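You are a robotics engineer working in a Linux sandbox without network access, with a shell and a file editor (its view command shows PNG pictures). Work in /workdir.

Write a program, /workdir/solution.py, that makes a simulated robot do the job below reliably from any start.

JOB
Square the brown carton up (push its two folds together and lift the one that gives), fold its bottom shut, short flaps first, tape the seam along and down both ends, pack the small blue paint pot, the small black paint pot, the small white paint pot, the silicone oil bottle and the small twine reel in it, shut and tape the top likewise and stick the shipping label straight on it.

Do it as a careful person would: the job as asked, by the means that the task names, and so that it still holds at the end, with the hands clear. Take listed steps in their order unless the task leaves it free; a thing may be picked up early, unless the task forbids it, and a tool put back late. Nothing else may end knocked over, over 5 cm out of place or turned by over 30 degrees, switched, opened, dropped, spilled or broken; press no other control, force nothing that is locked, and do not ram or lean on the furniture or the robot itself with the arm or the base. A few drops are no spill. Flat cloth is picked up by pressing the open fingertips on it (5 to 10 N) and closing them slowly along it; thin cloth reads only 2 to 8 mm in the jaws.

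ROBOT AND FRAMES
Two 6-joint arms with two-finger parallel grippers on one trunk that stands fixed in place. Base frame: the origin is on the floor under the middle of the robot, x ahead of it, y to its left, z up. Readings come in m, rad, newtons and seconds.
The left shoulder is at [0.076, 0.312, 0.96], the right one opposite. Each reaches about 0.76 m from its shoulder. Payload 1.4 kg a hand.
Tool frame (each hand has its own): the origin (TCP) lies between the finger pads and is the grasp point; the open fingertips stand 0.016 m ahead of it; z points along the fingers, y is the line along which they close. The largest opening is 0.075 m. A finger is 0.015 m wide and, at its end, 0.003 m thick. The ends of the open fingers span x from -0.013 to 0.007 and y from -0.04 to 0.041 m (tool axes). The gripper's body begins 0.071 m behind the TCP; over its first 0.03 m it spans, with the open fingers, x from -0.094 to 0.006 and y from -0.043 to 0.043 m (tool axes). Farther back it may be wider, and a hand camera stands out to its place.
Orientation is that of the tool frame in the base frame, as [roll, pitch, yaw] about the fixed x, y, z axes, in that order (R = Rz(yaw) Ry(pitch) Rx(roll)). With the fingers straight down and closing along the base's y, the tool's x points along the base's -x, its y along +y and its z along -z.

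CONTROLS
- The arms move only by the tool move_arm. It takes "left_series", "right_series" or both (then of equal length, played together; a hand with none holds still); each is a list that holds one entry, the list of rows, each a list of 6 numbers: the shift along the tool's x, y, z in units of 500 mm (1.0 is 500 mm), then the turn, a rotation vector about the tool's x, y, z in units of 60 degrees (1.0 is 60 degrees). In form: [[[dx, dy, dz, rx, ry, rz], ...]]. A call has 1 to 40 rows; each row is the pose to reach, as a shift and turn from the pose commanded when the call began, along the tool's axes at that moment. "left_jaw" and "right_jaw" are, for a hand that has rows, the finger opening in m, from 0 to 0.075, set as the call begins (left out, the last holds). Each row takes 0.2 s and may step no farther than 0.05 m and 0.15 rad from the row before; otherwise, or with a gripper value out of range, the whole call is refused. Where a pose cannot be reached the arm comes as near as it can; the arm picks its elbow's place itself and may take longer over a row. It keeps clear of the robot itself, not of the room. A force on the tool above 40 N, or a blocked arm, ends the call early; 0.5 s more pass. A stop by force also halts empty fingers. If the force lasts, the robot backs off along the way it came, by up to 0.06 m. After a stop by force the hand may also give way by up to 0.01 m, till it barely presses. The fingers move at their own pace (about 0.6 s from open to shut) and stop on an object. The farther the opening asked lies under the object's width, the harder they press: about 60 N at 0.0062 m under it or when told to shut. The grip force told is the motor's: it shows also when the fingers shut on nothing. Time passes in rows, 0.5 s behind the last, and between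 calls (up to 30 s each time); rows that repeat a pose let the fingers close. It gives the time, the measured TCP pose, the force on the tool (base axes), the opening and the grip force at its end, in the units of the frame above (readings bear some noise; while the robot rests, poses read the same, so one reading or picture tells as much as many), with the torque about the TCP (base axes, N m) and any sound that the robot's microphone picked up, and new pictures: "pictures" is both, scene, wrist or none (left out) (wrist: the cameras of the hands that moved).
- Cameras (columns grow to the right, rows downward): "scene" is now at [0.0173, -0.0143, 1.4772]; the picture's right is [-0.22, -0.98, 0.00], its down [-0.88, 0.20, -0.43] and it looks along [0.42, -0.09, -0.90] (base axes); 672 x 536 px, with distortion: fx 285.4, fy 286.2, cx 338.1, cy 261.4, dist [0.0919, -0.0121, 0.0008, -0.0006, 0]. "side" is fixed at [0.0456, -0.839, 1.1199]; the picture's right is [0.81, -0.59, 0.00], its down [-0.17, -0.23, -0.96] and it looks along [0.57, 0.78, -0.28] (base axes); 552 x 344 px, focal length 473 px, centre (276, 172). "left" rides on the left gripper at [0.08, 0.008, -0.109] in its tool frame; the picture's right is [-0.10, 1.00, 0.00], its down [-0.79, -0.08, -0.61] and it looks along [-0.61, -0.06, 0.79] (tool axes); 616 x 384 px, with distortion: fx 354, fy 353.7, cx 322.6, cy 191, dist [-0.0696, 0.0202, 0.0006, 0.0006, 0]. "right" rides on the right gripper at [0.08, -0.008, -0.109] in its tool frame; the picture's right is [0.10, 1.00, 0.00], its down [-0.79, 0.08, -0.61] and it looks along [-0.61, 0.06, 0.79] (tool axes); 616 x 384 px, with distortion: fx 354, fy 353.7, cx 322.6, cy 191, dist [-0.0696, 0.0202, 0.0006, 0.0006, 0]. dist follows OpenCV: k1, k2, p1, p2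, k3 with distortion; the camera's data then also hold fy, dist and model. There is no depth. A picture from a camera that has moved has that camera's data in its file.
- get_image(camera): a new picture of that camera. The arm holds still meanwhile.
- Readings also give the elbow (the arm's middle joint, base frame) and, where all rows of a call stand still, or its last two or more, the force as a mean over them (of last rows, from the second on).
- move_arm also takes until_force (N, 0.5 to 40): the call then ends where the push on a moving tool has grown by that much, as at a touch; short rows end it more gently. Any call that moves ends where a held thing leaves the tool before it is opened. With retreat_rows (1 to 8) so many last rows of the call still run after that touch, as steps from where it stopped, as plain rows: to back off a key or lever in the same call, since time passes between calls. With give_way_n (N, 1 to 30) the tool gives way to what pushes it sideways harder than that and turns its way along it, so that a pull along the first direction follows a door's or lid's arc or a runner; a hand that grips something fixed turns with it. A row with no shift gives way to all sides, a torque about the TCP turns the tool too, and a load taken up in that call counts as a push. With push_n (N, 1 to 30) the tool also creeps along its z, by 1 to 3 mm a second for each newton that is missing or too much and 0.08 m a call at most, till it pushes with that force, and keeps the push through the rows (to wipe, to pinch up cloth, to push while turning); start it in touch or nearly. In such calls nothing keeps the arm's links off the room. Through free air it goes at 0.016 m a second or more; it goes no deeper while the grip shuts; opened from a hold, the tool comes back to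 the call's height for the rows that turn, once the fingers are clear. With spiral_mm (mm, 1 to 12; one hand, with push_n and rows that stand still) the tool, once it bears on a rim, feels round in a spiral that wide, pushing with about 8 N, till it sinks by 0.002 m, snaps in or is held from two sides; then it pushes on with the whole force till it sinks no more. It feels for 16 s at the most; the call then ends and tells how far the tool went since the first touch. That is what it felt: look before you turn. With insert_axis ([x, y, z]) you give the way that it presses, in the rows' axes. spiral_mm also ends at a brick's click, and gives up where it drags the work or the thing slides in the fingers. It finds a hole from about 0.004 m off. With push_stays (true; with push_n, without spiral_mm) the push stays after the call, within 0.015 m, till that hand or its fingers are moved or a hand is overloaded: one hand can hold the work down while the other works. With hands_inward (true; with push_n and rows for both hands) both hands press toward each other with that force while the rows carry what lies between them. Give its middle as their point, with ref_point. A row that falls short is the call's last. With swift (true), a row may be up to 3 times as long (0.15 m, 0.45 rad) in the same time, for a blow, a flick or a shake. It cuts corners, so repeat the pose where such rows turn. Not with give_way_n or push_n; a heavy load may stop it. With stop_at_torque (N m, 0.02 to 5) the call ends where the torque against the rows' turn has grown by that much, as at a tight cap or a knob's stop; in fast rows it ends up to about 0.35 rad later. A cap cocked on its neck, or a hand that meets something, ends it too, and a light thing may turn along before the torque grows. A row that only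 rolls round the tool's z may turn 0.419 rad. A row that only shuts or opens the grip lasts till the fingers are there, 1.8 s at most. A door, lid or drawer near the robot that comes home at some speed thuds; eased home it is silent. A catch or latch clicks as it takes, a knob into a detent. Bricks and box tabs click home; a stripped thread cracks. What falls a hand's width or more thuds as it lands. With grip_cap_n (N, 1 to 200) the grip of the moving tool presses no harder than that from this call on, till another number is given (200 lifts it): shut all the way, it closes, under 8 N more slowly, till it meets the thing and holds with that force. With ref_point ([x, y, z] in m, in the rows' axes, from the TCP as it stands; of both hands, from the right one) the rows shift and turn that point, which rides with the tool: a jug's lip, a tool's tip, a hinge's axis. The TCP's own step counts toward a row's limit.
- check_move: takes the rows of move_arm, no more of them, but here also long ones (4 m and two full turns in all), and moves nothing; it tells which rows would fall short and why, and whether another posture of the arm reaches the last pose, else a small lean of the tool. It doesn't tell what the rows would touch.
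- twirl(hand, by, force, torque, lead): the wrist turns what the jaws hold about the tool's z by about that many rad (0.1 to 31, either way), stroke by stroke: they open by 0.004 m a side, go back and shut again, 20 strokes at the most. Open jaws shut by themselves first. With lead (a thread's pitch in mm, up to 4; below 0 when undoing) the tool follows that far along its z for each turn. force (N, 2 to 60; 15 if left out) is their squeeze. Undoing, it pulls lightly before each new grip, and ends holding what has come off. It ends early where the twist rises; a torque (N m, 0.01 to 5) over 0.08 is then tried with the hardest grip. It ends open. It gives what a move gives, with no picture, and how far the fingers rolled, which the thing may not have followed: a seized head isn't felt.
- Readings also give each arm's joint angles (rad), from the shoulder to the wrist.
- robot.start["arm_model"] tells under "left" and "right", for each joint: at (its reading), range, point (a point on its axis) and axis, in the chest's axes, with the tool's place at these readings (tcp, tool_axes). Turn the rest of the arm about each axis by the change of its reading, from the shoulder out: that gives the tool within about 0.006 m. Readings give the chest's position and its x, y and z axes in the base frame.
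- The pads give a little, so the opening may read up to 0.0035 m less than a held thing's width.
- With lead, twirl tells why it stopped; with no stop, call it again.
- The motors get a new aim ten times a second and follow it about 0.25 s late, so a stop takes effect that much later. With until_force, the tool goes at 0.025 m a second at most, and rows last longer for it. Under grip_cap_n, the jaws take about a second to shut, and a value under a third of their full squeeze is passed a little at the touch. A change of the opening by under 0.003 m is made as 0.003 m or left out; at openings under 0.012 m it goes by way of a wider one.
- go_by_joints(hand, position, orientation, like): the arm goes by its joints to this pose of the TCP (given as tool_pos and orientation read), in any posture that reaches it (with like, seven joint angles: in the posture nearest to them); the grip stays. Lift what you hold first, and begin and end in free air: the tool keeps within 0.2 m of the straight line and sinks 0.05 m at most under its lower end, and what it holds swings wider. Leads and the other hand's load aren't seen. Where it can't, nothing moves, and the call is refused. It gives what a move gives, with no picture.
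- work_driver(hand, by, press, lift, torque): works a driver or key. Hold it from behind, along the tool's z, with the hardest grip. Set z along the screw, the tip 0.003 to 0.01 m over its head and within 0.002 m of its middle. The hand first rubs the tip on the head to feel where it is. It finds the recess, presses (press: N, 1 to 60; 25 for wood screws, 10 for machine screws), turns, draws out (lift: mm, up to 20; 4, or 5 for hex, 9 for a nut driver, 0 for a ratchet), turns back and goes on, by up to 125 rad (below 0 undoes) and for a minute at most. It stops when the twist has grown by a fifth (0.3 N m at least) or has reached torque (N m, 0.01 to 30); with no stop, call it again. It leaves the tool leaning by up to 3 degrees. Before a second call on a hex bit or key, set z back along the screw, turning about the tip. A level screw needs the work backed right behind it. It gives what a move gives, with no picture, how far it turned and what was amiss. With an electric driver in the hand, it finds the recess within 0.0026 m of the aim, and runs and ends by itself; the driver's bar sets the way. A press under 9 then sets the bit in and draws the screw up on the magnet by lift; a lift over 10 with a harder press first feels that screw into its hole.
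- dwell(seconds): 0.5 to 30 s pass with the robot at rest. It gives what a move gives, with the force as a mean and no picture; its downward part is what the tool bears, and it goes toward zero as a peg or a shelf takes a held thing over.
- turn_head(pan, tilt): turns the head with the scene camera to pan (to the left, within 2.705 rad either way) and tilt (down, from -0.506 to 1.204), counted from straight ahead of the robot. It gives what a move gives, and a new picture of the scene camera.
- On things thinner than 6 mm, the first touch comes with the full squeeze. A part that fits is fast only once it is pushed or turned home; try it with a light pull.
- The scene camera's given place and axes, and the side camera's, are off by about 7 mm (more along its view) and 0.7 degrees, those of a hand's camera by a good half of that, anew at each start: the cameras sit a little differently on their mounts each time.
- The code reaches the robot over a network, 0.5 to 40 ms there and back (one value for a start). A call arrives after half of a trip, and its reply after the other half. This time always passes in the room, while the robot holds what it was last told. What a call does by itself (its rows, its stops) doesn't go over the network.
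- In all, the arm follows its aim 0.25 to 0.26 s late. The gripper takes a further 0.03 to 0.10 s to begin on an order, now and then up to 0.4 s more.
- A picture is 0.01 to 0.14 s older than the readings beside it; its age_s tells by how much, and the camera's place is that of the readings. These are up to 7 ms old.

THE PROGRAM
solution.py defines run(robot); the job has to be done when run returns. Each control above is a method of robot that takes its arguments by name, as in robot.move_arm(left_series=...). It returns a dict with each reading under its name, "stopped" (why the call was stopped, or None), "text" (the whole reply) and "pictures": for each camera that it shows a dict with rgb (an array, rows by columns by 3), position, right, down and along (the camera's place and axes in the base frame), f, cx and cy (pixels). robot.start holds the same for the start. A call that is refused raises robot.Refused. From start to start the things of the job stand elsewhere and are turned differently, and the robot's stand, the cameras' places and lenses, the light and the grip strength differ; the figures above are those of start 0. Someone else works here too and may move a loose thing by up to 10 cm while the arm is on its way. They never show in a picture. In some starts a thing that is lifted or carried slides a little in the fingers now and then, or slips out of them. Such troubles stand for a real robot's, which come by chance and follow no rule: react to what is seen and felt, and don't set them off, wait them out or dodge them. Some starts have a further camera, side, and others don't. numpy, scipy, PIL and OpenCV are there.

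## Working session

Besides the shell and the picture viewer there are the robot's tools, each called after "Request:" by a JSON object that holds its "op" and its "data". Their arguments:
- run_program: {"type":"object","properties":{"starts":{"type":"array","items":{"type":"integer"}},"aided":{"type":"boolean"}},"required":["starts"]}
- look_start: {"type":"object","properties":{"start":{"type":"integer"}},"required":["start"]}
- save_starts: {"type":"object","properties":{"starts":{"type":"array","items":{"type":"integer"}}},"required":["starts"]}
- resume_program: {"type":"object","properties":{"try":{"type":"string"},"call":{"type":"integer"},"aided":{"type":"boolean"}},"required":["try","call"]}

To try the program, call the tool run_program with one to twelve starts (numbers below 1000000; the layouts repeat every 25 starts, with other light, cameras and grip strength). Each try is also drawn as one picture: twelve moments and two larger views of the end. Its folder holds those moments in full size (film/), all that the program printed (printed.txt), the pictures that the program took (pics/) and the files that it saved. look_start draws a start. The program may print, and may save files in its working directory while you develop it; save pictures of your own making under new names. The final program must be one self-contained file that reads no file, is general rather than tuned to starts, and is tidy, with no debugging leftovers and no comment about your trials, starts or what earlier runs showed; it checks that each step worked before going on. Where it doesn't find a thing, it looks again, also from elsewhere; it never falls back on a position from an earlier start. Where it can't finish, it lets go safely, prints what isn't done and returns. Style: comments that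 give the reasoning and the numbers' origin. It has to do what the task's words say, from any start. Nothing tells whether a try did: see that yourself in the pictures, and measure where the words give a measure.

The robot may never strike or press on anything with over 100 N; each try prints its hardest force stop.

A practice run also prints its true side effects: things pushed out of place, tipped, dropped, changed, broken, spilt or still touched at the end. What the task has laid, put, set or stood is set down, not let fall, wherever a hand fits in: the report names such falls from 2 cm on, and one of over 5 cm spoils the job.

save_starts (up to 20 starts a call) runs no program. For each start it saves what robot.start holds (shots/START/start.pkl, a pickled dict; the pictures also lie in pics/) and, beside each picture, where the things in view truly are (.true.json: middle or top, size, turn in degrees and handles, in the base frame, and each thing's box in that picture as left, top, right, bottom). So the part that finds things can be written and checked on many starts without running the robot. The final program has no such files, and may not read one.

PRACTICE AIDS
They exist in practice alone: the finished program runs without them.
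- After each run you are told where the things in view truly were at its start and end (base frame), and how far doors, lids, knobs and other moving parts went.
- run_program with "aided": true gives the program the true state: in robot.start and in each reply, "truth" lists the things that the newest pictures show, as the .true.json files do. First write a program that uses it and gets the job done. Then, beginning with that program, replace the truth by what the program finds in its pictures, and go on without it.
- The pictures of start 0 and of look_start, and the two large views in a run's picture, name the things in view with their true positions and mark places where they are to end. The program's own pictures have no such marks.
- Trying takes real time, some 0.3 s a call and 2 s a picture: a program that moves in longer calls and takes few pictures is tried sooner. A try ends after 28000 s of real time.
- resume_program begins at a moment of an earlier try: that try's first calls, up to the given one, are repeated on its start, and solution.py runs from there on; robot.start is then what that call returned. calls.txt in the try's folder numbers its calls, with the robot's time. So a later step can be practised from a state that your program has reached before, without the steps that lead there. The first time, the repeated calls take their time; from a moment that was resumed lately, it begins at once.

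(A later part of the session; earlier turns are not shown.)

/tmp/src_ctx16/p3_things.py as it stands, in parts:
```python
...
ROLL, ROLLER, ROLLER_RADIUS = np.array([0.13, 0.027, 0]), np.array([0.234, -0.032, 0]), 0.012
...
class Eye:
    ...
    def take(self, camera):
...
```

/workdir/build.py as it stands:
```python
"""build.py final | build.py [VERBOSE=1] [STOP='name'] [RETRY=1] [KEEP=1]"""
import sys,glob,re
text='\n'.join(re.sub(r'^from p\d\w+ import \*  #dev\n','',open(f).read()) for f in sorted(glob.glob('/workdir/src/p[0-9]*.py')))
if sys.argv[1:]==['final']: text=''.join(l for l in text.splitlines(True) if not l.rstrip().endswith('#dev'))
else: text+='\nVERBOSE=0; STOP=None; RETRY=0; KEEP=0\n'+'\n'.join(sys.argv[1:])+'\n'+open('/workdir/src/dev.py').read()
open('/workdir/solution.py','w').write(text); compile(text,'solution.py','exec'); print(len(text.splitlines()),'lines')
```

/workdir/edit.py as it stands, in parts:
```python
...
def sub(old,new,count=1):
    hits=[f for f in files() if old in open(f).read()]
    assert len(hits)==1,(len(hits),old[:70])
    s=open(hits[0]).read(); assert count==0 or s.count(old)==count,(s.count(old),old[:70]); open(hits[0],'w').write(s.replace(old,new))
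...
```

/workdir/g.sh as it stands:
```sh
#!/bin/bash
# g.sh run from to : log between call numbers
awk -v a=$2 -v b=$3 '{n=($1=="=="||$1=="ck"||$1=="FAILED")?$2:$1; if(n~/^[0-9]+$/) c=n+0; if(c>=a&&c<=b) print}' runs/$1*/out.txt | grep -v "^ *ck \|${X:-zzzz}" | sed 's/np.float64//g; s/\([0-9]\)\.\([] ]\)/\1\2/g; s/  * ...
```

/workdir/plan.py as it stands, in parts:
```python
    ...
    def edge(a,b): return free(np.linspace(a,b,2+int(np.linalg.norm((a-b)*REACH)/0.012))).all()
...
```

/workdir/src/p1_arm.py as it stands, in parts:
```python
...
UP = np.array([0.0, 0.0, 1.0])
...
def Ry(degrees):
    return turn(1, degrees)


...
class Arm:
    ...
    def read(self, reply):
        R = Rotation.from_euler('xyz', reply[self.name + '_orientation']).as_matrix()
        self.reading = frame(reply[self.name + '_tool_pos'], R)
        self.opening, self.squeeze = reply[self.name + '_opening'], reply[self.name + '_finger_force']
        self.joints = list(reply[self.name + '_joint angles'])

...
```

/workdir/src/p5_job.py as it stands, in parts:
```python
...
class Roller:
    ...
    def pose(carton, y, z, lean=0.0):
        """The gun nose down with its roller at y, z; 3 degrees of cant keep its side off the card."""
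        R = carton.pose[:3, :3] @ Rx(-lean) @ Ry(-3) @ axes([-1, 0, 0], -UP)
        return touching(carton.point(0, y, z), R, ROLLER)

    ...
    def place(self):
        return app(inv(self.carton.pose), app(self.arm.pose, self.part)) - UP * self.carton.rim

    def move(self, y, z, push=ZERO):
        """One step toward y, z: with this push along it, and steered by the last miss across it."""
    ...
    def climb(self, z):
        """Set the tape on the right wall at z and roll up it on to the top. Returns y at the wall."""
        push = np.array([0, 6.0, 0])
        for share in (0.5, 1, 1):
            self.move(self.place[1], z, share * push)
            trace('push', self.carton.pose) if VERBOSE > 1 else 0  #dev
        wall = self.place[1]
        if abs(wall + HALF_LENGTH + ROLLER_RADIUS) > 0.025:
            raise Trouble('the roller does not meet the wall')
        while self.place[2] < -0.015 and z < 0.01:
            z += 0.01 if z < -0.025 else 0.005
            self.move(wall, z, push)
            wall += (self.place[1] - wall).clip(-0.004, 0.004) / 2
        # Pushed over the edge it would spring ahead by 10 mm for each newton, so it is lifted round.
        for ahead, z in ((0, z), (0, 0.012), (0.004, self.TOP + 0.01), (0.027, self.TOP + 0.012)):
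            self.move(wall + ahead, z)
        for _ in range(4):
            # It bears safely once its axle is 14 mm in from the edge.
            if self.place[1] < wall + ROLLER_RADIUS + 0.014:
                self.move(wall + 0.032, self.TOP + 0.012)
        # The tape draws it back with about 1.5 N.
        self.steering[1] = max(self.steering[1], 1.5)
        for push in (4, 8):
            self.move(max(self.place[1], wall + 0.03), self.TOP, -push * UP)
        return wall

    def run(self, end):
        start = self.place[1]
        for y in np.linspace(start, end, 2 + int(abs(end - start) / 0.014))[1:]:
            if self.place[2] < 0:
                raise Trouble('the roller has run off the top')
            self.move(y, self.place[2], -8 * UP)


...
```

```bash
cd /workdir && cat rl3.py; python rl3.py 123
```

```text
import sys,re,glob
for f in [g for p in sys.argv[1:] for g in sorted(glob.glob(f'runs/{p}*/out.txt'))]:
    L=open(f).read().split('\n')
    for i,l in enumerate(L):
        if ' held [' in l:
            s=' '.join(L[i:i+22]); c=s.split('covered')[1][:5] if 'covered' in s else 'X'; s=s.split('covered')[0]
            st=re.findall(r'\((-?\d) (-?\d+) (-?\d+) (-?\d+)(r*)\)',s); top=[x for x in st if x[0]=='-1']; wall=[x for x in st if x[0]=='1']
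            n=[float(x) for x in re.findall(r'-?\d+\.?\d*',l.split("'e'")[1])] if "'e'" in l else [0]*6
            d=[float(x) for x in re.findall(r'-?\d+\.?\d*',L[i-1])]; h=[float(x) for x in re.findall(r'-?\d+\.?\d*',l)]
            print(f[5:16],l.split()[0],'droop %5.1f'%(d[1]+h[5]),'arm',*[int(x) for x in d[3:6]],'slide',*[int(x) for x in h[1:4]],'rot',h[4],h[6],h[7],'tilt e',int(n[3]-n[0]),int(n[4]-n[1]),'e',*[int(x) for x in n[3:6]],'wall',wall[2][2] if len(wall)>2 else '','z',*[x[3] for x in top[2::3]],'x',*[x[1] for x in top[:2]],c,sep=' ')
123_start27 309 droop   3.5 arm -5 -5 2 slide 1 0 1 rot 0.2 0.4 0.71 tilt e 0 -1 e -8 -5 -2 wall -130 z 18 18 19 19 x -4 -2  1.0 
123_start27 309 droop   2.7 arm -6 -3 1 slide 1 0 3 rot 0.2 0.4 0.72 tilt e 0 -1 e -8 -5 -3 wall -130 z 18 18 19 19 x -4 -2  1.0 
123_start27 401 droop   3.6 arm -7 -3 2 slide 1 0 1 rot -0.0 0.3 0.7 tilt e -1 -1 e -9 -5 -4 wall -127 z 19 20 20 20 x -2 3  1.0 
123_start27 401 droop  -3.2 arm -2 -2 2 slide -2 0 0 rot 0.0 0.4 0.58 tilt e -11 -1 e -11 -5 -7 wall -127 z 19 20 20 20 x -2 3  1.0 
123_start27 830 droop   3.7 arm -5 0 2 slide 0 0 2 rot 0.0 0.4 0.74 tilt e -1 -1 e -10 -7 -4 wall -126 z 19 19 18 x -2 3  1.0 
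123_start27 830 droop   1.8 arm -6 1 1 slide 0 0 3 rot 0.0 0.4 0.72 tilt e -3 -2 e -10 -7 -4 wall -126 z 19 19 18 x -2 3  1.0 
123_start27 920 droop   3.3 arm -6 -5 0 slide 0 0 1 rot 0.0 0.4 0.74 tilt e 0 -1 e -8 -5 -3 wall -131 z 17 17 17 18 x -6 -1  1.0 
123_start27 920 droop   1.6 arm -10 3 2 slide 0 0 1 rot 0.1 0.2 0.67 tilt e -3 0 e -8 -5 -3 wall -131 z 17 17 17 18 x -6 -1  1.0 
123_start35 329 droop   2.8 arm 9 -11 -1 slide 3 0 3 rot 0.0 0.1 0.69 tilt e -1 -1 e 2 4 -10 wall -137 z 11 12 13 15 x -13 -7  0.15
123_start35 329 droop  -2.4 arm 13 -10 1 slide 1 0 2 rot 0.0 0.1 0.57 tilt e -8 -1 e 1 4 -12 wall -137 z 11 12 13 15 x -13 -7  0.15
123_start35 429 droop   2.8 arm 9 -12 -1 slide 2 0 2 rot -0.0 0.2 0.68 tilt e -2 0 e 1 5 -10 wall -138 z 11 13 14 16 x -13 -6  0.81
123_start35 429 droop  -2.4 arm 13 -12 1 slide 0 0 1 rot 0.0 0.1 0.56 tilt e -9 -1 e 1 5 -11 wall -138 z 11 13 14 16 x -13 -6  0.81
123_start43 319 droop   3.5 arm 2 1 3 slide -2 0 1 rot -0.1 0.4 0.73 tilt e -2 -2 e -6 -10 -4 wall -125 z 23 23 23 x -1 5  0.5 
123_start43 319 droop   2.4 arm 4 0 2 slide -2 0 3 rot -0.0 0.4 0.72 tilt e -2 -2 e -6 -10 -4 wall -125 z 23 23 23 x -1 5  0.5 
123_start43 393 droop   4.0 arm 2 1 3 slide -3 0 1 rot -0.0 0.4 0.69 tilt e -1 -2 e -6 -10 -4 wall -127 z 22 22 22 x 2 5  0.49
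123_start43 393 droop   3.4 arm 2 -1 2 slide -2 0 1 rot -0.0 0.2 0.66 tilt e -1 -2 e -4 -10 -4 wall -127 z 22 22 22 x 2 5  0.49
123_start43 477 droop   3.2 arm 5 -1 2 slide -1 0 2 rot -0.1 0.3 0.76 tilt e -1 -2 e -6 -10 -4 wall -129 z 20 21 22 x -2 3  0.97
123_start43 477 droop   2.3 arm 4 0 2 slide -1 0 3 rot 0.0 0.4 0.76 tilt e -1 -2 e -5 -10 -4 wall -129 z 20 21 22 x -2 3  0.97
123_start43 567 droop   3.0 arm 2 1 3 slide -3 0 1 rot -0.0 0.5 0.7 tilt e -2 -2 e -6 -10 -4 wall -128 z 22 23 23 x -1 5  0.98
123_start43 567 droop   2.7 arm -2 1 3 slide -1 0 0 rot -0.0 0.5 0.64 tilt e -2 -3 e -3 -10 -3 wall -128 z 22 23 23 x -1 5  0.98
123_start43 980 droop   2.2 arm 5 -3 1 slide -1 0 2 rot -0.1 0.3 0.82 tilt e -2 -2 e -7 -9 -4 wall -132 z 19 19 20 21 x -3 2  1.0 
123_start43 980 droop  -4.0 arm 12 -5 1 slide -3 0 0 rot 0.1 0.4 0.75 tilt e -11 -2 e -8 -9 -6 wall -132 z 19 19 20 21 x -3 2  1.0 
123_start43 1083 droop   2.4 arm 2 -2 2 slide -2 0 2 rot -0.1 0.3 0.75 tilt e 0 -1 e -5 -8 -3 wall -130 z 21 21 22 22 x -1 3  0.92
123_start43 1083 droop   1.7 arm 1 -2 2 slide -2 0 3 rot -0.0 0.3 0.74 tilt e -1 -2 e -4 -9 -3 wall -130 z 21 21 22 22 x -1 3  0.92
123_start44 873 droop   3.0 arm -5 -7 2 slide 0 0 0 rot 0.1 0.0 0.68 tilt e -1 0 e 0 -4 -7 wall -132 z 16 16 16 17 x -3 -2  1.0 
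123_start44 873 droop   2.2 arm -6 -6 2 slide 0 0 2 rot 0.1 0.2 0.65 tilt e -1 -1 e 1 -4 -7 wall -132 z 16 16 16 17 x -3 -2  1.0 
123_start59 377 droop   3.1 arm 3 -6 0 slide 1 0 2 rot 0.0 -0.1 0.77 tilt e 0 -3 e 8 4 -7 wall -134 z 17 18 20 21 x -6 0  0.81
123_start59 377 droop  -2.2 arm 9 -5 2 slide -1 0 2 rot 0.1 -0.0 0.63 tilt e -8 -3 e 6 4 -9 wall -134 z 17 18 20 21 x -6 0  0.81
123_start59 468 droop   3.0 arm 3 -8 -1 slide 1 0 1 rot -0.0 -0.3 0.77 tilt e -1 -2 e 8 4 -7 wall -134 z 16 17 19 20 x -8 -1  0.65
123_start59 468 droop  -2.9 arm 9 -7 2 slide -1 0 1 rot 0.1 -0.1 0.66 tilt e -9 -1 e 6 4 -10 wall -134 z 16 17 19 20 x -8 -1  0.65
123_start59 543 droop   3.1 arm 0 -4 1 slide -1 0 0 rot -0.0 0.1 0.75 tilt e 0 -3 e 8 3 -6 wall -132 z 18 19 21 21 x -5 0  0.66
123_start59 543 droop   1.4 arm 0 -4 1 slide -1 0 0 rot 0.1 0.1 0.71 tilt e -2 -3 e 9 3 -7 wall -132 z 18 19 21 21 x -5 0  0.66
123_start59 618 droop   2.8 arm 3 -5 1 slide 0 0 1 rot 0.0 -0.3 0.75 tilt e -3 -2 e 6 4 -8 wall -131 z 18 19 20 21 x -4 1  0.67
123_start59 618 droop   1.6 arm 5 -7 0 slide 0 0 3 rot 0.1 -0.4 0.68 tilt e -4 -2 e 6 4 -8 wall -131 z 18 19 20 21 x -4 1  0.67
123_start59 693 droop   3.4 arm 2 -6 0 slide 1 0 2 rot 0.0 -0.3 0.77 tilt e -1 -2 e 6 4 -7 wall -132 z 16 17 19 20 x -5 0  0.66
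123_start59 693 droop  -2.4 arm 9 -7 1 slide -1 0 1 rot 0.1 -0.1 0.65 tilt e -9 -2 e 4 4 -9 wall -132 z 16 17 19 20 x -5 0  0.66
123_start67 901 droop   2.4 arm -2 -1 1 slide 2 0 2 rot -0.1 0.1 0.71 tilt e -1 0 e -15 -5 -2 wall -125 z 22 22 22 x -2 2  0.95
123_start67 901 droop  -2.3 arm 3 -1 3 slide 0 0 2 rot 0.1 -0.0 0.66 tilt e -8 0 e -17 -5 -4 wall -125 z 22 22 22 x -2 2  0.95
123_start67 1004 droop   2.7 arm 0 -1 0 slide 2 0 3 rot -0.0 0.0 0.73 tilt e -1 -2 e -16 -6 -1 wall -127 z 22 22 22 x -3 1  0.93
123_start67 1004 droop  -2.9 arm 7 -2 1 slide 0 0 2 rot 0.1 -0.1 0.67 tilt e -9 -2 e -17 -6 -3 wall -127 z 22 22 22 x -3 1  0.93
123_start67 1427 droop   2.4 arm 0 -1 1 slide 2 0 3 rot -0.1 0.1 0.78 tilt e -1 -1 e -17 -5 -1 wall -126 z 22 21 21 x 0 5  0.97
123_start67 1427 droop  -3.6 arm 7 -4 1 slide 0 0 1 rot -0.0 0.0 0.69 tilt e -10 0 e -18 -4 -3 wall -126 z 22 21 21 x 0 5  0.97
123_start67 1530 droop   2.7 arm 2 -1 1 slide 1 0 3 rot -0.2 0.0 0.75 tilt e 0 -1 e -17 -6 0 wall -127 z 22 22 22 x -1 5  0.99
123_start67 1530 droop  -3.8 arm 10 -2 1 slide -1 0 1 rot -0.0 0.0 0.71 tilt e -10 -1 e -19 -6 -3 wall -127 z 22 22 22 x -1 5  0.99
123_start70 337 droop   3.1 arm 7 -8 0 slide 1 0 4 rot 0.0 0.2 0.77 tilt e -1 -1 e 16 8 -9 wall -134 z 14 16 18 19 x -7 -2  1.0 
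123_start70 337 droop  -3.3 arm 14 -7 2 slide -1 0 2 rot 0.1 0.1 0.67 tilt e -12 -2 e 14 8 -12 wall -134 z 14 16 18 19 x -7 -2  1.0 
123_start70 439 droop   6.4 arm 6 4 1 slide -6 0 1 rot 0.3 -0.2 0.65 tilt e -7 -1 e 12 8 -12 wall -120 z 14 15 16 x -6 -1  1.0 
123_start70 439 droop  11.7 arm -8 6 1 slide -4 0 0 rot -0.1 0.3 0.55 tilt e 2 -2 e 19 8 -9 wall -120 z 14 15 16 x -6 -1  1.0 
123_start70 834 droop   4.7 arm 1 -2 2 slide -4 0 2 rot 0.0 0.1 0.68 tilt e -3 0 e 16 7 -9 wall -129 z 16 17 18 18 x -2 2  1.0 
123_start70 834 droop   7.6 arm -8 -4 3 slide -1 0 0 rot -0.0 0.2 0.67 tilt e 3 0 e 23 8 -6 wall -129 z 16 17 18 18 x -2 2  1.0 
123_start70 939 droop   3.7 arm 4 -7 1 slide -2 0 4 rot -0.0 0.3 0.79 tilt e -2 -1 e 15 7 -10 wall -134 z 16 17 18 19 x -5 1  1.0 
123_start70 939 droop   0.7 arm 8 -8 0 slide -3 0 3 rot -0.0 0.5 0.73 tilt e -6 -2 e 15 7 -11 wall -134 z 16 17 18 19 x -5 1  1.0 
123_start78 329 droop   3.0 arm 2 -11 0 slide -1 0 2 rot -0.1 0.0 0.73 tilt e -1 0 e -1 0 -8 wall -135 z 16 17 19 19 x -6 0  0.3 
123_start78 329 droop   1.0 arm 3 -12 0 slide -1 0 3 rot 0.0 -0.0 0.68 tilt e -3 0 e 0 0 -9 wall -135 z 16 17 19 19 x -6 0  0.3 
123_start78 428 droop   3.3 arm 1 -11 1 slide -1 0 2 rot -0.1 -0.0 0.71 tilt e -1 0 e -1 0 -9 wall -135 z 16 17 19 21 x -6 -2  0.59
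123_start78 428 droop   1.4 arm 0 -11 0 slide 0 0 1 rot 0.0 -0.1 0.68 tilt e -3 0 e 2 0 -9 wall -135 z 16 17 19 21 x -6 -2  0.59
123_start78 503 droop   3.2 arm 1 -11 0 slide -1 0 2 rot -0.0 0.0 0.72 tilt e -1 0 e 0 0 -9 wall -135 z 16 17 19 20 x -6 0  0.63
123_start78 503 droop   1.3 arm 1 -12 0 slide -1 0 1 rot 0.0 -0.0 0.62 tilt e -3 0 e 2 0 -9 wall -135 z 16 17 19 20 x -6 0  0.63
123_start78 577 droop   3.6 arm -2 -9 1 slide -1 0 1 rot -0.0 0.0 0.7 tilt e 0 -1 e 2 0 -8 wall -132 z 18 19 20 21 x -6 0  0.6 
123_start78 577 droop   1.5 arm 0 -11 0 slide -2 0 1 rot 0.0 -0.2 0.66 tilt e -2 -1 e 2 0 -9 wall -132 z 18 19 20 21 x -6 0  0.6 
123_start84 350 droop   3.5 arm -6 -1 3 slide -1 0 0 rot 0.0 0.2 0.75 tilt e 1 0 e 12 6 -1 wall -126 z 25 25 25 x -1 5  1.0 
123_start84 350 droop   2.6 arm -5 -1 2 slide -1 0 1 rot 0.1 0.3 0.75 tilt e 0 0 e 12 6 -1 wall -126 z 25 25 25 x -1 5  1.0 
123_start84 452 droop   3.3 arm -3 -2 1 slide -1 0 0 rot 0.1 0.0 0.8 tilt e 1 -1 e 12 5 -1 wall -128 z 23 24 24 x -1 3  1.0 
123_start84 452 droop   2.7 arm -4 -2 2 slide 0 0 2 rot 0.1 0.1 0.79 tilt e 0 -1 e 12 5 -1 wall -128 z 23 24 24 x -1 3  1.0 
123_start84 862 droop   4.1 arm -4 1 2 slide -1 0 0 rot 0.1 -0.1 0.83 tilt e 0 -1 e 12 2 -2 wall -125 z 24 25 25 24 x 3 11  0.93
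123_start84 862 droop   3.7 arm -5 1 2 slide 0 0 1 rot -0.0 -0.0 0.78 tilt e 0 -1 e 13 2 -2 wall -125 z 24 25 25 24 x 3 11  0.93
123_start84 965 droop   3.8 arm -2 -1 1 slide 0 0 0 rot 0.1 -0.1 0.87 tilt e 0 -1 e 12 2 -2 wall -127 z 23 23 23 x 3 7  0.96
123_start84 965 droop   3.1 arm -2 -1 0 slide 0 0 2 rot 0.1 -0.1 0.85 tilt e -1 -1 e 12 2 -2 wall -127 z 23 23 23 x 3 7  0.96
123_start95 439 droop   4.2 arm -3 3 2 slide -2 0 0 rot 0.1 0.4 0.64 tilt e 1 -2 e 19 6 -1 wall -125 z 25 25 25 25 x 3 7  1.0 
123_start95 439 droop   5.8 arm -10 1 3 slide -3 0 -2 rot -0.1 0.3 0.56 tilt e 4 -1 e 24 7 -3 wall -125 z 25 25 25 25 x 3 7  1.0 
123_start95 542 droop   4.0 arm -6 2 3 slide -3 0 -2 rot 0.1 -0.0 0.63 tilt e 1 -2 e 21 6 -2 wall -125 z 24 25 25 25 x 4 8  1.0 
123_start95 542 droop   6.1 arm -10 0 2 slide -4 0 -2 rot -0.1 -0.1 0.57 tilt e 5 -2 e 25 6 -4 wall -125 z 24 25 25 25 x 4 8  1.0 
123_start95 939 droop   4.0 arm -1 0 3 slide 0 0 3 rot -0.0 0.3 0.72 tilt e 0 -1 e 18 5 -4 wall -130 z 22 23 23 x 2 7  0.97
123_start95 939 droop   1.3 arm 1 0 2 slide -1 0 3 rot -0.0 0.4 0.6 tilt e -3 -1 e 18 5 -5 wall -130 z 22 23 23 x 2 7  0.97
123_start95 1030 droop   4.0 arm 0 -2 1 slide -1 0 4 rot -0.0 0.1 0.76 tilt e 0 -1 e 18 6 -3 wall -132 z 21 22 22 22 x 2 7  1.0 
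123_start95 1030 droop   2.3 arm 0 -2 0 slide -1 0 3 rot -0.1 0.4 0.64 tilt e -2 -1 e 20 6 -4 wall -132 z 21 22 22 22 x 2 7  1.0 
```

```bash
cd /workdir && W=900 ./g.sh 123_start78 325 372; W=900 ./g.sh 123_start59 470 512
```

```text
 329 held [-1 -0 2] [-0.1 0 0] 0.73 roller moved [4 0 1] ('e', array([0., 0., -9]), array([-1., 0., -8]))
 droop [0 0 0] arm [3 -12 0]
 329 held [-1 -0 3] [0 1 -0] 0.68 roller moved [1 0 -0] ('e', array([3., 0., -9]), array([-0., 0., -9]))
(1 2 -131 -52) (1 1 -135 -52r) (1 1 -135 -52) (1 -9 -135 -54) (1 -2 -134 -34r) (1 2 -134 -19) (1 3 -134 -15) (0 4 -130 -10) (0 5 -131 13) (0 0 -128 23) (0 4 -110 31) (0 -2 -101 24) (-1 -6 -85 12) (-1 0 -82 16) 346 corner l [-1 73 190] o44 F[0 0 11] r [10 -96 378] o22 F[-0 -1 6]
(-1 2 -81 16) (-1 2 -73 17) (-1 0 -52 17) (-1 -1 -41 17) (-1 1 -27 17) heard 354 snap
(-1 0 -16 18) (-1 0 0 19) (-1 -2 12 19) (-1 -3 17 19) (-1 -3 37 19) 358 laid r [7 74 378] o22 F[-2 -2 8]
 heard 2 1
 367 C [0.477 -0.226] 2 [88 90 90 88 90] 0.87 0.86 0.6 e 
 end 196 [-0.076 -0.107 0.076] [0.028 -0.107 0.172] [0.004 -0.107 0.144]
 covered 0.3
 covered 0.0
Could not tape the first half of the bottom seam: the tape does not cover the seam.
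FAILED 371 ['tape_half:2071', 'check_tape:2086']
 507 C [0.451 -0.224] -3 [90 90 90 89 90] 1.00 0.87 0.6 e 
 end 194 [-0.02 -0.107 0.116] [0.028 -0.107 0.172] [0.004 -0.107 0.144]
 covered 0.65
 covered 0.31
Could not tape the second half of the bottom seam: the tape does not cover the seam.
FAILED 511 ['tape_half:2071', 'check_tape:2086']
```

```bash
cd /workdir && cat > rl4.py <<'EOF'
import sys,re,glob
for f in [g for p in sys.argv[1:] for g in sorted(glob.glob(f'runs/{p}*/out.txt'))]:
    L=open(f).read().split('\n')
    for i,l in enumerate(L):
        if ' held [' in l and not any(' held [' in x for x in L[i+1:i+3]):
            s=' '.join(L[i+1:i+22]); c=s.split('covered')[1][:5] if 'covered' in s else 'X'; s=s.split('covered')[0]; s=s.split('laid')[0]
            st=re.findall(r'\((-?\d) (-?\d+) (-?\d+) (-?\d+)(r*)\)|(snap)',s)
            k=[j for j,x in enumerate(st) if x[0]=='-1']
            if not k: continue
            print(f[5:16].replace('start',''),l.split()[0],c,' '.join('SNAP' if x[5] else f'{x[2]}/{x[3]}{x[4]}' for x in st[k[0]-2:]))
EOF
python rl4.py 123 120
```

```text
123_27 309  1.0  -104/31 -93/26 -76/17r -74/18 -72/18r -63/18 -47/19r -32/18r -22/19 -13/19r 1/19r 16/19r 25/19 40/19r
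123_27 401  1.0  -122/27 -99/29 -81/17r -80/20 -76/19r -68/20 -51/20r -42/20r -28/20 -14/20r -2/20r 12/20r 26/20 38/20r
123_27 830  1.0  -102/32 -90/23 -76/17r -75/19r -68/19 -57/19r -39/19r -28/19 -17/19r -3/19r 14/18r 27/18 38/18r
123_27 920  1.0  -107/32 -96/26 -79/15r -78/17 -74/17r -63/17 -50/17r -36/17r -23/17 -12/17r 2/17r 14/18r 27/18 39/18r
123_35 329  0.15 -112/31 -104/27 -85/8 -80/11 -77/11 -69/12 -60/12 -37/12 SNAP -26/13 -11/13 -1/13 16/14 23/14 42/15
123_35 429  0.81 -112/27 -105/25 -86/7 -81/10 -76/11 -68/12r -53/12 -36/13r -25/13 -12/14r 2/14 10/15 29/15 39/16
123_43 319  0.5  -101/30 -92/25 -74/19r -73/23 -68/23r -58/22 -43/23 -28/23 -17/23 -4/23 14/23 24/23 SNAP 41/23r
123_43 393  0.49 -123/22 -100/31 -82/19rr -81/22 -69/22r -58/22 -42/22 -28/22 -17/22 -4/22 13/22 25/22 SNAP 38/22r
123_43 477  0.97 -103/31 -95/25 -77/17r -75/20 -70/20r -62/20 -44/21r -30/21 -19/22r -1/22r 11/22 23/22r 40/22r
123_43 567  0.98 -103/31 -93/24 -76/19r -74/22 -68/22 -58/22 -42/22r -31/23 -14/23r -5/23 11/23 25/23r 40/23
123_43 980  1.0  -105/31 -99/26 -85/16r -83/19 -76/19r -64/19 -52/19 -35/19r -25/19r -10/20r 0/20 12/20r 28/20r 39/21
123_43 1083  0.92 -106/29 -97/26 -82/18r -82/21 -74/21r -63/21 -49/21r -37/21r -22/21 -12/22r 2/22r 14/21 27/21r 41/22r
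123_44 873  1.0  -105/31 -98/29 -80/14r -78/15 -76/16 -67/16r -52/16r -36/16r -24/16 -12/16r 2/16r 15/16r 25/16 39/17r
123_59 377  0.81 -107/30 -102/25 -85/13 -84/16 -81/17 -71/18 SNAP -52/18r -42/18 -24/18 -17/19r 0/20 14/20r 25/21 38/21
123_59 468  0.65 -107/26 -101/28 -88/12 -86/15 -79/16 -64/16 SNAP -52/17r -38/17 -26/18 -14/19 1/19 11/19 26/20 40/20
123_59 543  0.66 -107/26 -99/28 -87/14 -85/18 -78/18 -67/18 -48/18 -39/19 -25/20 SNAP -12/20 1/21 10/21 26/21 42/21
123_59 618  0.67 -106/27 -98/29 -84/14 -83/17 -78/18 -64/18 -49/18 SNAP -40/19r -24/19r -12/20 1/20r 11/20 30/21r 36/21
123_59 693  0.66 -106/28 -99/28 -86/12 -85/15 -79/16 -63/16 -52/17 -39/17 -26/18 SNAP -12/19 0/19 10/20 28/20 37/20
123_67 901  0.95 -100/30 -92/29 -77/20r -75/23 -66/22r -55/22 -42/22r -28/22r -14/22r 1/22r 13/22 24/22r 42/22r
123_67 1004  0.93 -99/30 -93/28 -80/19r -77/22 -71/22r -57/22r -43/22 -32/22r -14/21r -2/21r 12/22 26/21r 37/22r
123_67 1427  0.97 -102/30 -93/25 -78/19r -76/22r -68/22 -59/22r -45/22 -27/21r -16/21r 0/21r 12/21 25/21r 38/21r
123_67 1530  0.99 -101/30 -93/25 -78/19r -76/23 -69/22r -58/22 -44/22r -28/22r -14/22r -2/22 12/22r 24/22r 42/21r
123_70 337  1.0  -109/32 -99/25 -85/11 -84/14r -79/14 -66/15r -52/16 -39/16r -26/17 -14/17r 1/18r 11/18r 25/19 39/19r
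123_70 439  1.0  -94/28 -87/28 -73/11r -71/13 -68/14r -57/15 -37/15r -27/15r -16/15r -3/15 11/16r 24/15r 38/15r
123_70 834  1.0  -103/32 -94/23 -80/13r -76/15 -74/16r -63/17 -47/17r -35/17r -24/17r -12/18 -1/18r 13/18r 27/18 38/18r
123_70 939  1.0  -131/24 -107/30 -89/12 -87/15r -78/16 -66/16r -50/16r -39/17r -24/18 -13/18r -2/18r 14/19r 24/19 38/19r
123_78 329  0.3  -110/31 -101/24 -85/12 -82/16 -81/16 -73/17 -52/17 -41/17 -27/17 SNAP -16/18 0/19 12/19 17/19 37/19
123_78 428  0.59 -109/29 -102/27 -86/12 -84/16 -82/16 -72/17 -54/17 SNAP -39/17r -31/18 -12/19r -2/19r 13/20r 24/20 36/21r
123_78 503  0.63 -130/21 -107/28 -88/12 -86/15 -79/16 -69/16 -53/17 SNAP -39/17r -28/18 -12/19r 0/19r 12/20 26/20 38/20
123_78 577  0.6  -107/30 -100/27 -82/14 -81/17 -80/18 -69/18 -51/18 -39/19 SNAP -29/19r -13/20 0/20r 11/21 25/21 38/21
123_84 350  1.0  -99/31 -92/26 -79/23r -77/25 -66/25r -53/25 -43/25r -25/25r -13/25r 0/25 14/25r 28/25r 41/25r
123_84 452  1.0  -103/31 -94/25 -80/20r -77/23 -69/23r -56/23r -43/23 -30/24r -14/23r 0/23r 12/24 28/24r 37/24r
123_84 862  0.93 -120/22 -98/29 -82/21r -79/25 -70/24r -68/25 -55/25 -41/25r -33/25r -14/25r 1/25r 11/25 24/24r 36/24r
123_84 965  0.96 -124/22 -99/30 -80/20r -77/23 -72/23 -61/23r -44/23 -31/23 -19/23r -1/23r 10/23r 24/23r 38/23
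123_95 439  1.0  -98/26 -92/25 -82/22r -80/25 -72/25 -69/25 -53/25r -41/25r -26/25r -13/25r 0/25 12/25r 26/26r 39/25r
123_95 542  1.0  -120/22 -98/22 -83/21r -81/24 -73/24 -70/24r -53/24r -40/25 -27/25r -11/25r -1/25r 12/25 25/25r 40/25r
123_95 939  0.97 -105/31 -96/25 -83/20r -79/23 -71/22r -61/23 -43/23r -29/23r -15/23r -4/23r 12/23r 26/23 37/23r
123_95 1030  1.0  -106/31 -99/27 -85/18r -81/21 -74/21 -63/21r -49/22r -33/22r -25/22 -12/22r 0/22r 15/22 25/22r 40/22
120_26 334 X -119/21 -98/26 -102/17r -105/20 -114/14 SNAP -115/-65 -122/-59 -125/-59 -125/-57 -125/-41r -125/-33 -125/-21 -125/-17 -124/-12r -124/-5 -123/-1 -125/17 -118/19 -100/29 -102/18r -105/21 -104/22 -81/22r -61/22r -43/23r -34/23 -28/23r -11/23r 3/23 15/23r 22/23r 40/22r
120_26 408  1.0  -118/19 -100/29 -102/18r -105/21 -104/22 -81/22r -61/22r -43/23r -34/23 -28/23r -11/23r 3/23 15/23r 22/23r 40/22r
120_26 500  1.0  -103/29 -97/28 -100/18r -102/21 -98/21 -85/21r -64/22r -42/22r -37/22r -27/22 -12/22r 1/22r 11/22 28/22r 36/22r
120_26 940  1.0  -107/32 -97/26 -98/17r -99/20 -94/19r -84/20 -67/20r -47/19r -38/20 -31/20 -14/20r 1/20r 14/20r 24/20 40/20r
120_26 1047  1.0  -106/32 -98/23 -99/17r -101/20 -95/20 -86/20r -67/20r -49/20r -38/20 -30/20r -15/20r 0/20r 14/20 24/20r 41/20r
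120_27 334  1.0  -107/35 -94/26 -94/18r -97/20 -91/20 -81/20r -62/20r -50/20r -37/20 -23/20r -10/20r 3/20r 11/20 27/20r 41/20r
120_27 427  1.0  -101/30 -94/28 -95/18r -97/20 -92/20r -80/20 -61/20r -43/20r -33/20r -22/20r -11/20 3/21r 14/20r 24/21 37/20r
120_27 844  1.0  -102/32 -95/29 -96/18r -99/20 -90/20r -81/20 -66/20r -46/20r -39/20r -29/19 -14/19r 0/19r 14/19r 28/19 35/19r
120_27 936  1.0  -122/25 -104/32 -104/20r -107/22 -102/23 -70/23r -66/22 -51/22r -40/22 -25/22r -15/22r 0/22r 14/22 29/22r 37/22r
120_28 314  1.0  -109/25 -102/26 -102/9 -102/12 -100/12 -89/12 -69/12r -51/13r -39/13r -30/14 -17/15r 0/15r 13/15r 25/16 39/16r
120_28 406  1.0  -126/25 -106/26 -106/11 -107/13 -105/14 -76/14r -69/14 -53/14r -38/15r -27/15 -15/16r -2/16r 9/17r 26/17r 41/17
120_28 802  1.0  -111/32 -101/26 -101/13r -102/15 -100/15 -87/15r -72/16r -53/16r -40/16r -32/17 -16/16r -1/17r 12/17r 27/18r 41/18
120_28 906  0.98 -111/31 -102/28 -100/12r -100/14 -99/14 -87/14r -74/14r -57/14r -46/14 -35/15r -24/15 -9/15r 0/16r 15/16r 28/17 39/17r
120_34 377  1.0  -129/23 -109/33 -104/12r -105/14 -100/15 -87/15r -71/16r -52/16r -41/16 -30/16r -14/17r -2/17r 13/17 27/18r 37/18r
120_34 469  1.0  -129/24 -110/27 -107/11r -107/14 -100/14 -88/15r -73/15r -52/15r -42/15r -31/16 -14/16r -3/17r 10/17r 27/18r 37/18
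120_34 955  1.0  -113/33 -104/26 -102/13r -102/15 -99/15r -89/16 -75/16r -55/16r -46/16r -38/16 -22/16r -10/16r 3/17 16/17r 26/18r 40/18r
120_34 1060  0.99 -131/25 -108/30 -104/13 -104/15r -100/15 -87/15r -73/15r -53/15r -42/15 -33/16r -16/16r -1/17r 12/17 26/17r 39/18r
120_35 293  0.99 -110/28 -103/27 -104/10 -103/13 -100/14 -88/14r -70/14 -49/14r -41/15r -27/17 -16/17r -1/18r 12/18r 24/19 42/19r
120_35 385 X -132/24 -110/28 -109/11r -116/12 -117/12 -119/13 -121/14 -122/15 SNAP
120_35 441 X -132/24 -110/28 -109/11r -116/12 -117/12 -119/13 -121/14 -122/15 SNAP -131/-55 -133/-55r -134/-56 -134/-47 -134/-32r -133/-21r -133/-16 -133/-11 -132/-5 -132/15 -128/23 -113/31 -104/26 -104/11r -106/14 -102/14 -90/15r -72/15r -51/15r -43/16r -28/16r -18/17 -3/18r 13/19r 26/19r 41/19r
120_35 506  0.99 -113/31 -104/26 -104/11r -106/14 -102/14 -90/15r -72/15r -51/15r -43/16r -28/16r -18/17 -3/18r 13/19r 26/19r 41/19r
120_44 365  1.0  -112/29 -104/27 -99/8 -101/10 -96/10 -83/11r -66/11r -52/11 -40/11r -30/11 -14/12r 0/12r 13/12r 27/13r 41/13
120_44 458  1.0  -113/29 -105/28 -100/14r -101/16 -99/16r -89/16 -71/16r -52/16r -42/16r -29/17r -15/17 -1/17r 13/18r 26/18r 39/19r
120_45 426  0.23 -123/19 -103/23 -100/16 -100/18 -97/19 -78/19 -64/19 -53/20 -35/19 -23/19 SNAP -10/20 0/20 13/20 27/21 38/21
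120_45 519  1.0  -112/26 -105/28 -104/9r -103/12 -100/12 -89/13r -72/13 -55/13r -40/14r -29/15 -15/16r -3/16r 10/17r 26/17 41/18r
120_45 624  1.0  -115/28 -106/29 -103/11r -101/14 -93/14r -78/14r -62/15r -51/15 -36/16r -24/16r -15/17 2/17r 13/18r 27/18r 39/19
120_53 333  1.0  -114/29 -107/29 -103/10 -104/12 -101/12 -91/13r -78/13 -59/13r -51/14 -37/14r -26/14r -11/15 1/16r 13/16r 26/16r 41/17
120_53 439  1.0  -114/28 -107/26 -105/9 -106/11 -102/12r -92/12 -75/13r -57/13r -49/13r -36/14 -24/14r -10/14r 1/15 14/15r 26/16r 40/16r
120_53 811  0.9  -131/24 -113/26 -111/7 -111/11 -105/11r -92/12 -73/12r -55/12r -47/13r -37/13 -24/14r -14/14r 1/14 16/14 23/15 40/15
120_53 904  1.0  -132/26 -113/29 -109/7r -110/10 -105/11 -92/12r -75/12r -60/12r -48/12 -36/13r -24/13r -13/14 1/14r 12/14r 26/15r 38/15
120_59 386  0.02 -120/25 -105/26 -102/18r -103/21 -98/21 -82/22 -64/22 -44/22 -36/22 -28/22 -11/22 SNAP 0/23 14/23 27/23 40/23
120_59 466  1.0  -109/29 -101/27 -99/14r -100/16 -98/17 -84/17r -71/17r -50/18r -40/18 -33/18r -13/18r -1/19r 13/19 28/19r 35/20r
120_61 294  1.0  -123/24 -104/23 -103/14r -103/18 -102/18 -85/19r -68/19 -49/19r -37/20 -32/20r -15/20r 0/20 11/20r 27/20r 39/20r
120_61 386  1.0  -108/25 -102/25 -100/12r -100/16 -99/17 -88/18r -69/18r -43/18r -41/18r -28/19 -16/19r -3/19r 13/19r 30/19r 37/19
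120_61 772  0.51 -106/31 -98/24 -97/15r -96/18 -93/18 -86/18r -68/19r -49/19r -38/19 -27/20 -17/20 -3/20 11/19 25/19 37/19
120_61 848  0.97 -109/31 -102/22 -100/14r -99/17 -96/18 -83/18r -71/18r -52/19r -40/19r -30/19 -18/19r -4/19r 12/19r 27/19 37/19r
120_61 942  1.0  -127/20 -107/25 -103/13r -102/17 -100/17 -88/18r -69/18 -49/18r -43/18 -29/19r -15/19r 0/19r 12/19 23/18r 38/18r
120_70 347  0.23 -124/20 -102/24 -100/16 -99/18 -99/19 -79/19r -64/19 -44/19 -36/20 -24/20 -11/21 -1/21 14/21 SNAP 25/22 38/22
120_70 422  0.23 -123/19 -105/23 -102/16r -102/19 -98/20 -81/20 -66/20 -46/21 -37/21 -26/21 -12/22 SNAP -1/22 12/22 26/22 38/23
120_70 498  0.37 -121/22 -101/24 -101/23r -101/27 -92/27 -84/27 -64/27 -40/27 -36/27 -27/27 -14/27 0/28 SNAP 17/27 28/28r 37/28r
```

```bash
cd /workdir && cat > /tmp/e.py <<'EOF'
from edit import *
sub('while self.place[2] < -0.015 and z < 0.01:','while self.place[2] < -0.014 and z < 0.01:')
sub('''(0.027, self.TOP + 0.012)):''','''(0.024, self.TOP + 0.012)):''')
sub('''            # It bears safely once its axle is 14 mm in from the edge.
            if self.place[1] < wall + ROLLER_RADIUS + 0.014:
                self.move(wall + 0.032, self.TOP + 0.012)
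        # The tape draws it back with about 1.5 N.
        self.steering[1] = max(self.steering[1], 1.5)
        for push in (4, 8):
            self.move(max(self.place[1], wall + 0.03), self.TOP, -push * UP)''',
'''            # It bears safely once its axle is 13 mm in from the edge; much farther, the tape would not take.
            if self.place[1] < wall + ROLLER_RADIUS + 0.013:
                self.move(wall + 0.03, self.TOP + 0.012)
        for push in (4, 8):
            self.move(max(self.place[1], wall + 0.029), self.TOP, -push * UP)''')
sub('self.move(y, self.place[2], -8 * UP)','self.move(y, self.place[2], -PUSH * UP)')
sub('@ Ry(-3) @','@ Ry(CANT) @')
EOF
PYTHONPATH=. python /tmp/e.py && python build.py VERBOSE=1 PUSH=8 CANT=-3 "STOP=('turn the carton round for the rest of the bottom seam',)"; grep "^==" runs/123_start78/out.txt runs/123_start43/out.txt | grep "first half of the bottom"
```

```text
2628 lines
runs/123_start78/out.txt:== 276 t415 (386s) tape the first half of the bottom seam
runs/123_start43/out.txt:== 280 t424 (396s) tape the first half of the bottom seam
```

Request:
{"op": "resume_program", "data": {"try": "123_start78", "call": 276, "aided": true}}

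```text
start 78: the program ran to its end; ended at 579 s after 97 calls; force stops 0; side effects: none; picture: runs/124_start78/film.png
truly, at the start (base frame, m): brown carton middle [0.37, -0.211, 0.742], turned -87.0 degrees; small blue paint pot middle [0.431, 0.11, 0.776], turned -114.0 degrees; brown carton inside top [0.326, -0.213, 0.821], turned -87.0 degrees; small black paint pot middle [0.41, 0.035, 0.776], turned -106.0 degrees; small white paint pot middle [0.389, -0.04, 0.776], turned -98.0 degrees; silicone oil bottle middle [0.345, 0.1, 0.783], turned -106.0 degrees; small twine reel middle [0.321, 0.013, 0.772], turned 74.0 degrees; shipping label middle [0.535, -0.023, 0.815], turned -99.0 degrees; brown carton left bottom flap middle [0.283, -0.188, 0.748], turned to 0.0 degrees (shut 90.0, open 0.0); brown carton left wall middle [0.369, -0.183, 0.748], turned to 2.0 degrees (shut 90.0, open 0.0); brown carton front bottom flap middle [0.28, -0.216, 0.742], turned to 0.0 degrees (shut 90.0, open 0.0); brown carton left top flap middle [0.455, -0.179, 0.748], turned to 0.0 degrees (shut 90.0, open 0.0); brown carton back bottom flap middle [0.289, -0.37, 0.751], turned to 0.0 degrees (shut 90.0, open 0.0); brown carton back wall middle [0.379, -0.365, 0.751], turned to 178.0 degrees (shut 90.0, open 0.0); brown carton front top flap middle [0.46, -0.206, 0.742], turned to 0.0 degrees (shut 90.0, open 0.0); brown carton right bottom flap middle [0.294, -0.398, 0.744], turned to -0.0 degrees (shut 90.0, open 0.0)
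truly, at the end (base frame, m): brown carton middle [0.402, -0.22, 0.869], turned -90.0 degrees; small blue paint pot middle [0.431, 0.11, 0.776], turned -114.0 degrees; brown carton inside top [0.481, -0.22, 0.914], turned -90.0 degrees; small black paint pot middle [0.41, 0.035, 0.776], turned -106.0 degrees; small white paint pot middle [0.389, -0.04, 0.776], turned -98.0 degrees; silicone oil bottle middle [0.345, 0.1, 0.783], turned -106.0 degrees; small twine reel middle [0.321, 0.013, 0.772], turned 74.0 degrees; shipping label middle [0.535, -0.023, 0.815], turned -99.0 degrees; red tape gun middle [0.314, -0.733, 0.769], turned 1.0 degrees
truly, parts that move: brown carton left bottom flap turns from 90 (shut) to 0 (open) degrees: 0 at the start, 0 to 172 on the way, 98.4 at the end; brown carton left wall turns from 90 (shut) to 0 (open) degrees: 2 at the start, 2 to 97 on the way, 88.6 at the end; brown carton front bottom flap turns from 90 (shut) to 0 (open) degrees: 0 at the start, -4.8 to 90.8 on the way, 53.5 at the end; brown carton left top flap turns from 90 (shut) to 0 (open) degrees: 0 at the start, 0 to 0 on the way, -0 at the end; brown carton back bottom flap turns from 90 (shut) to 0 (open) degrees: 0 at the start, -14.1 to 90.6 on the way, 53.3 at the end; brown carton back wall turns from 90 (shut) to 0 (open) degrees: 178 at the start, 45 to 178 on the way, 92.5 at the end; brown carton front top flap turns from 90 (shut) to 0 (open) degrees: 0 at the start, -0.8 to 3 on the way, 0.5 at the end; brown carton right bottom flap turns from 90 (shut) to 0 (open) degrees: -0 at the start, -1.2 to 172 on the way, 96.3 at the end
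```

```bash
cd /workdir && python rl4.py 124
```

```text
124_78 329  0.25 -112/31 -103/27 -103/13 -104/16 -103/16 -93/17 -75/17 -54/17 -47/17 -41/18 -29/18 SNAP -10/18 3/18 12/19 29/20 39/20
```

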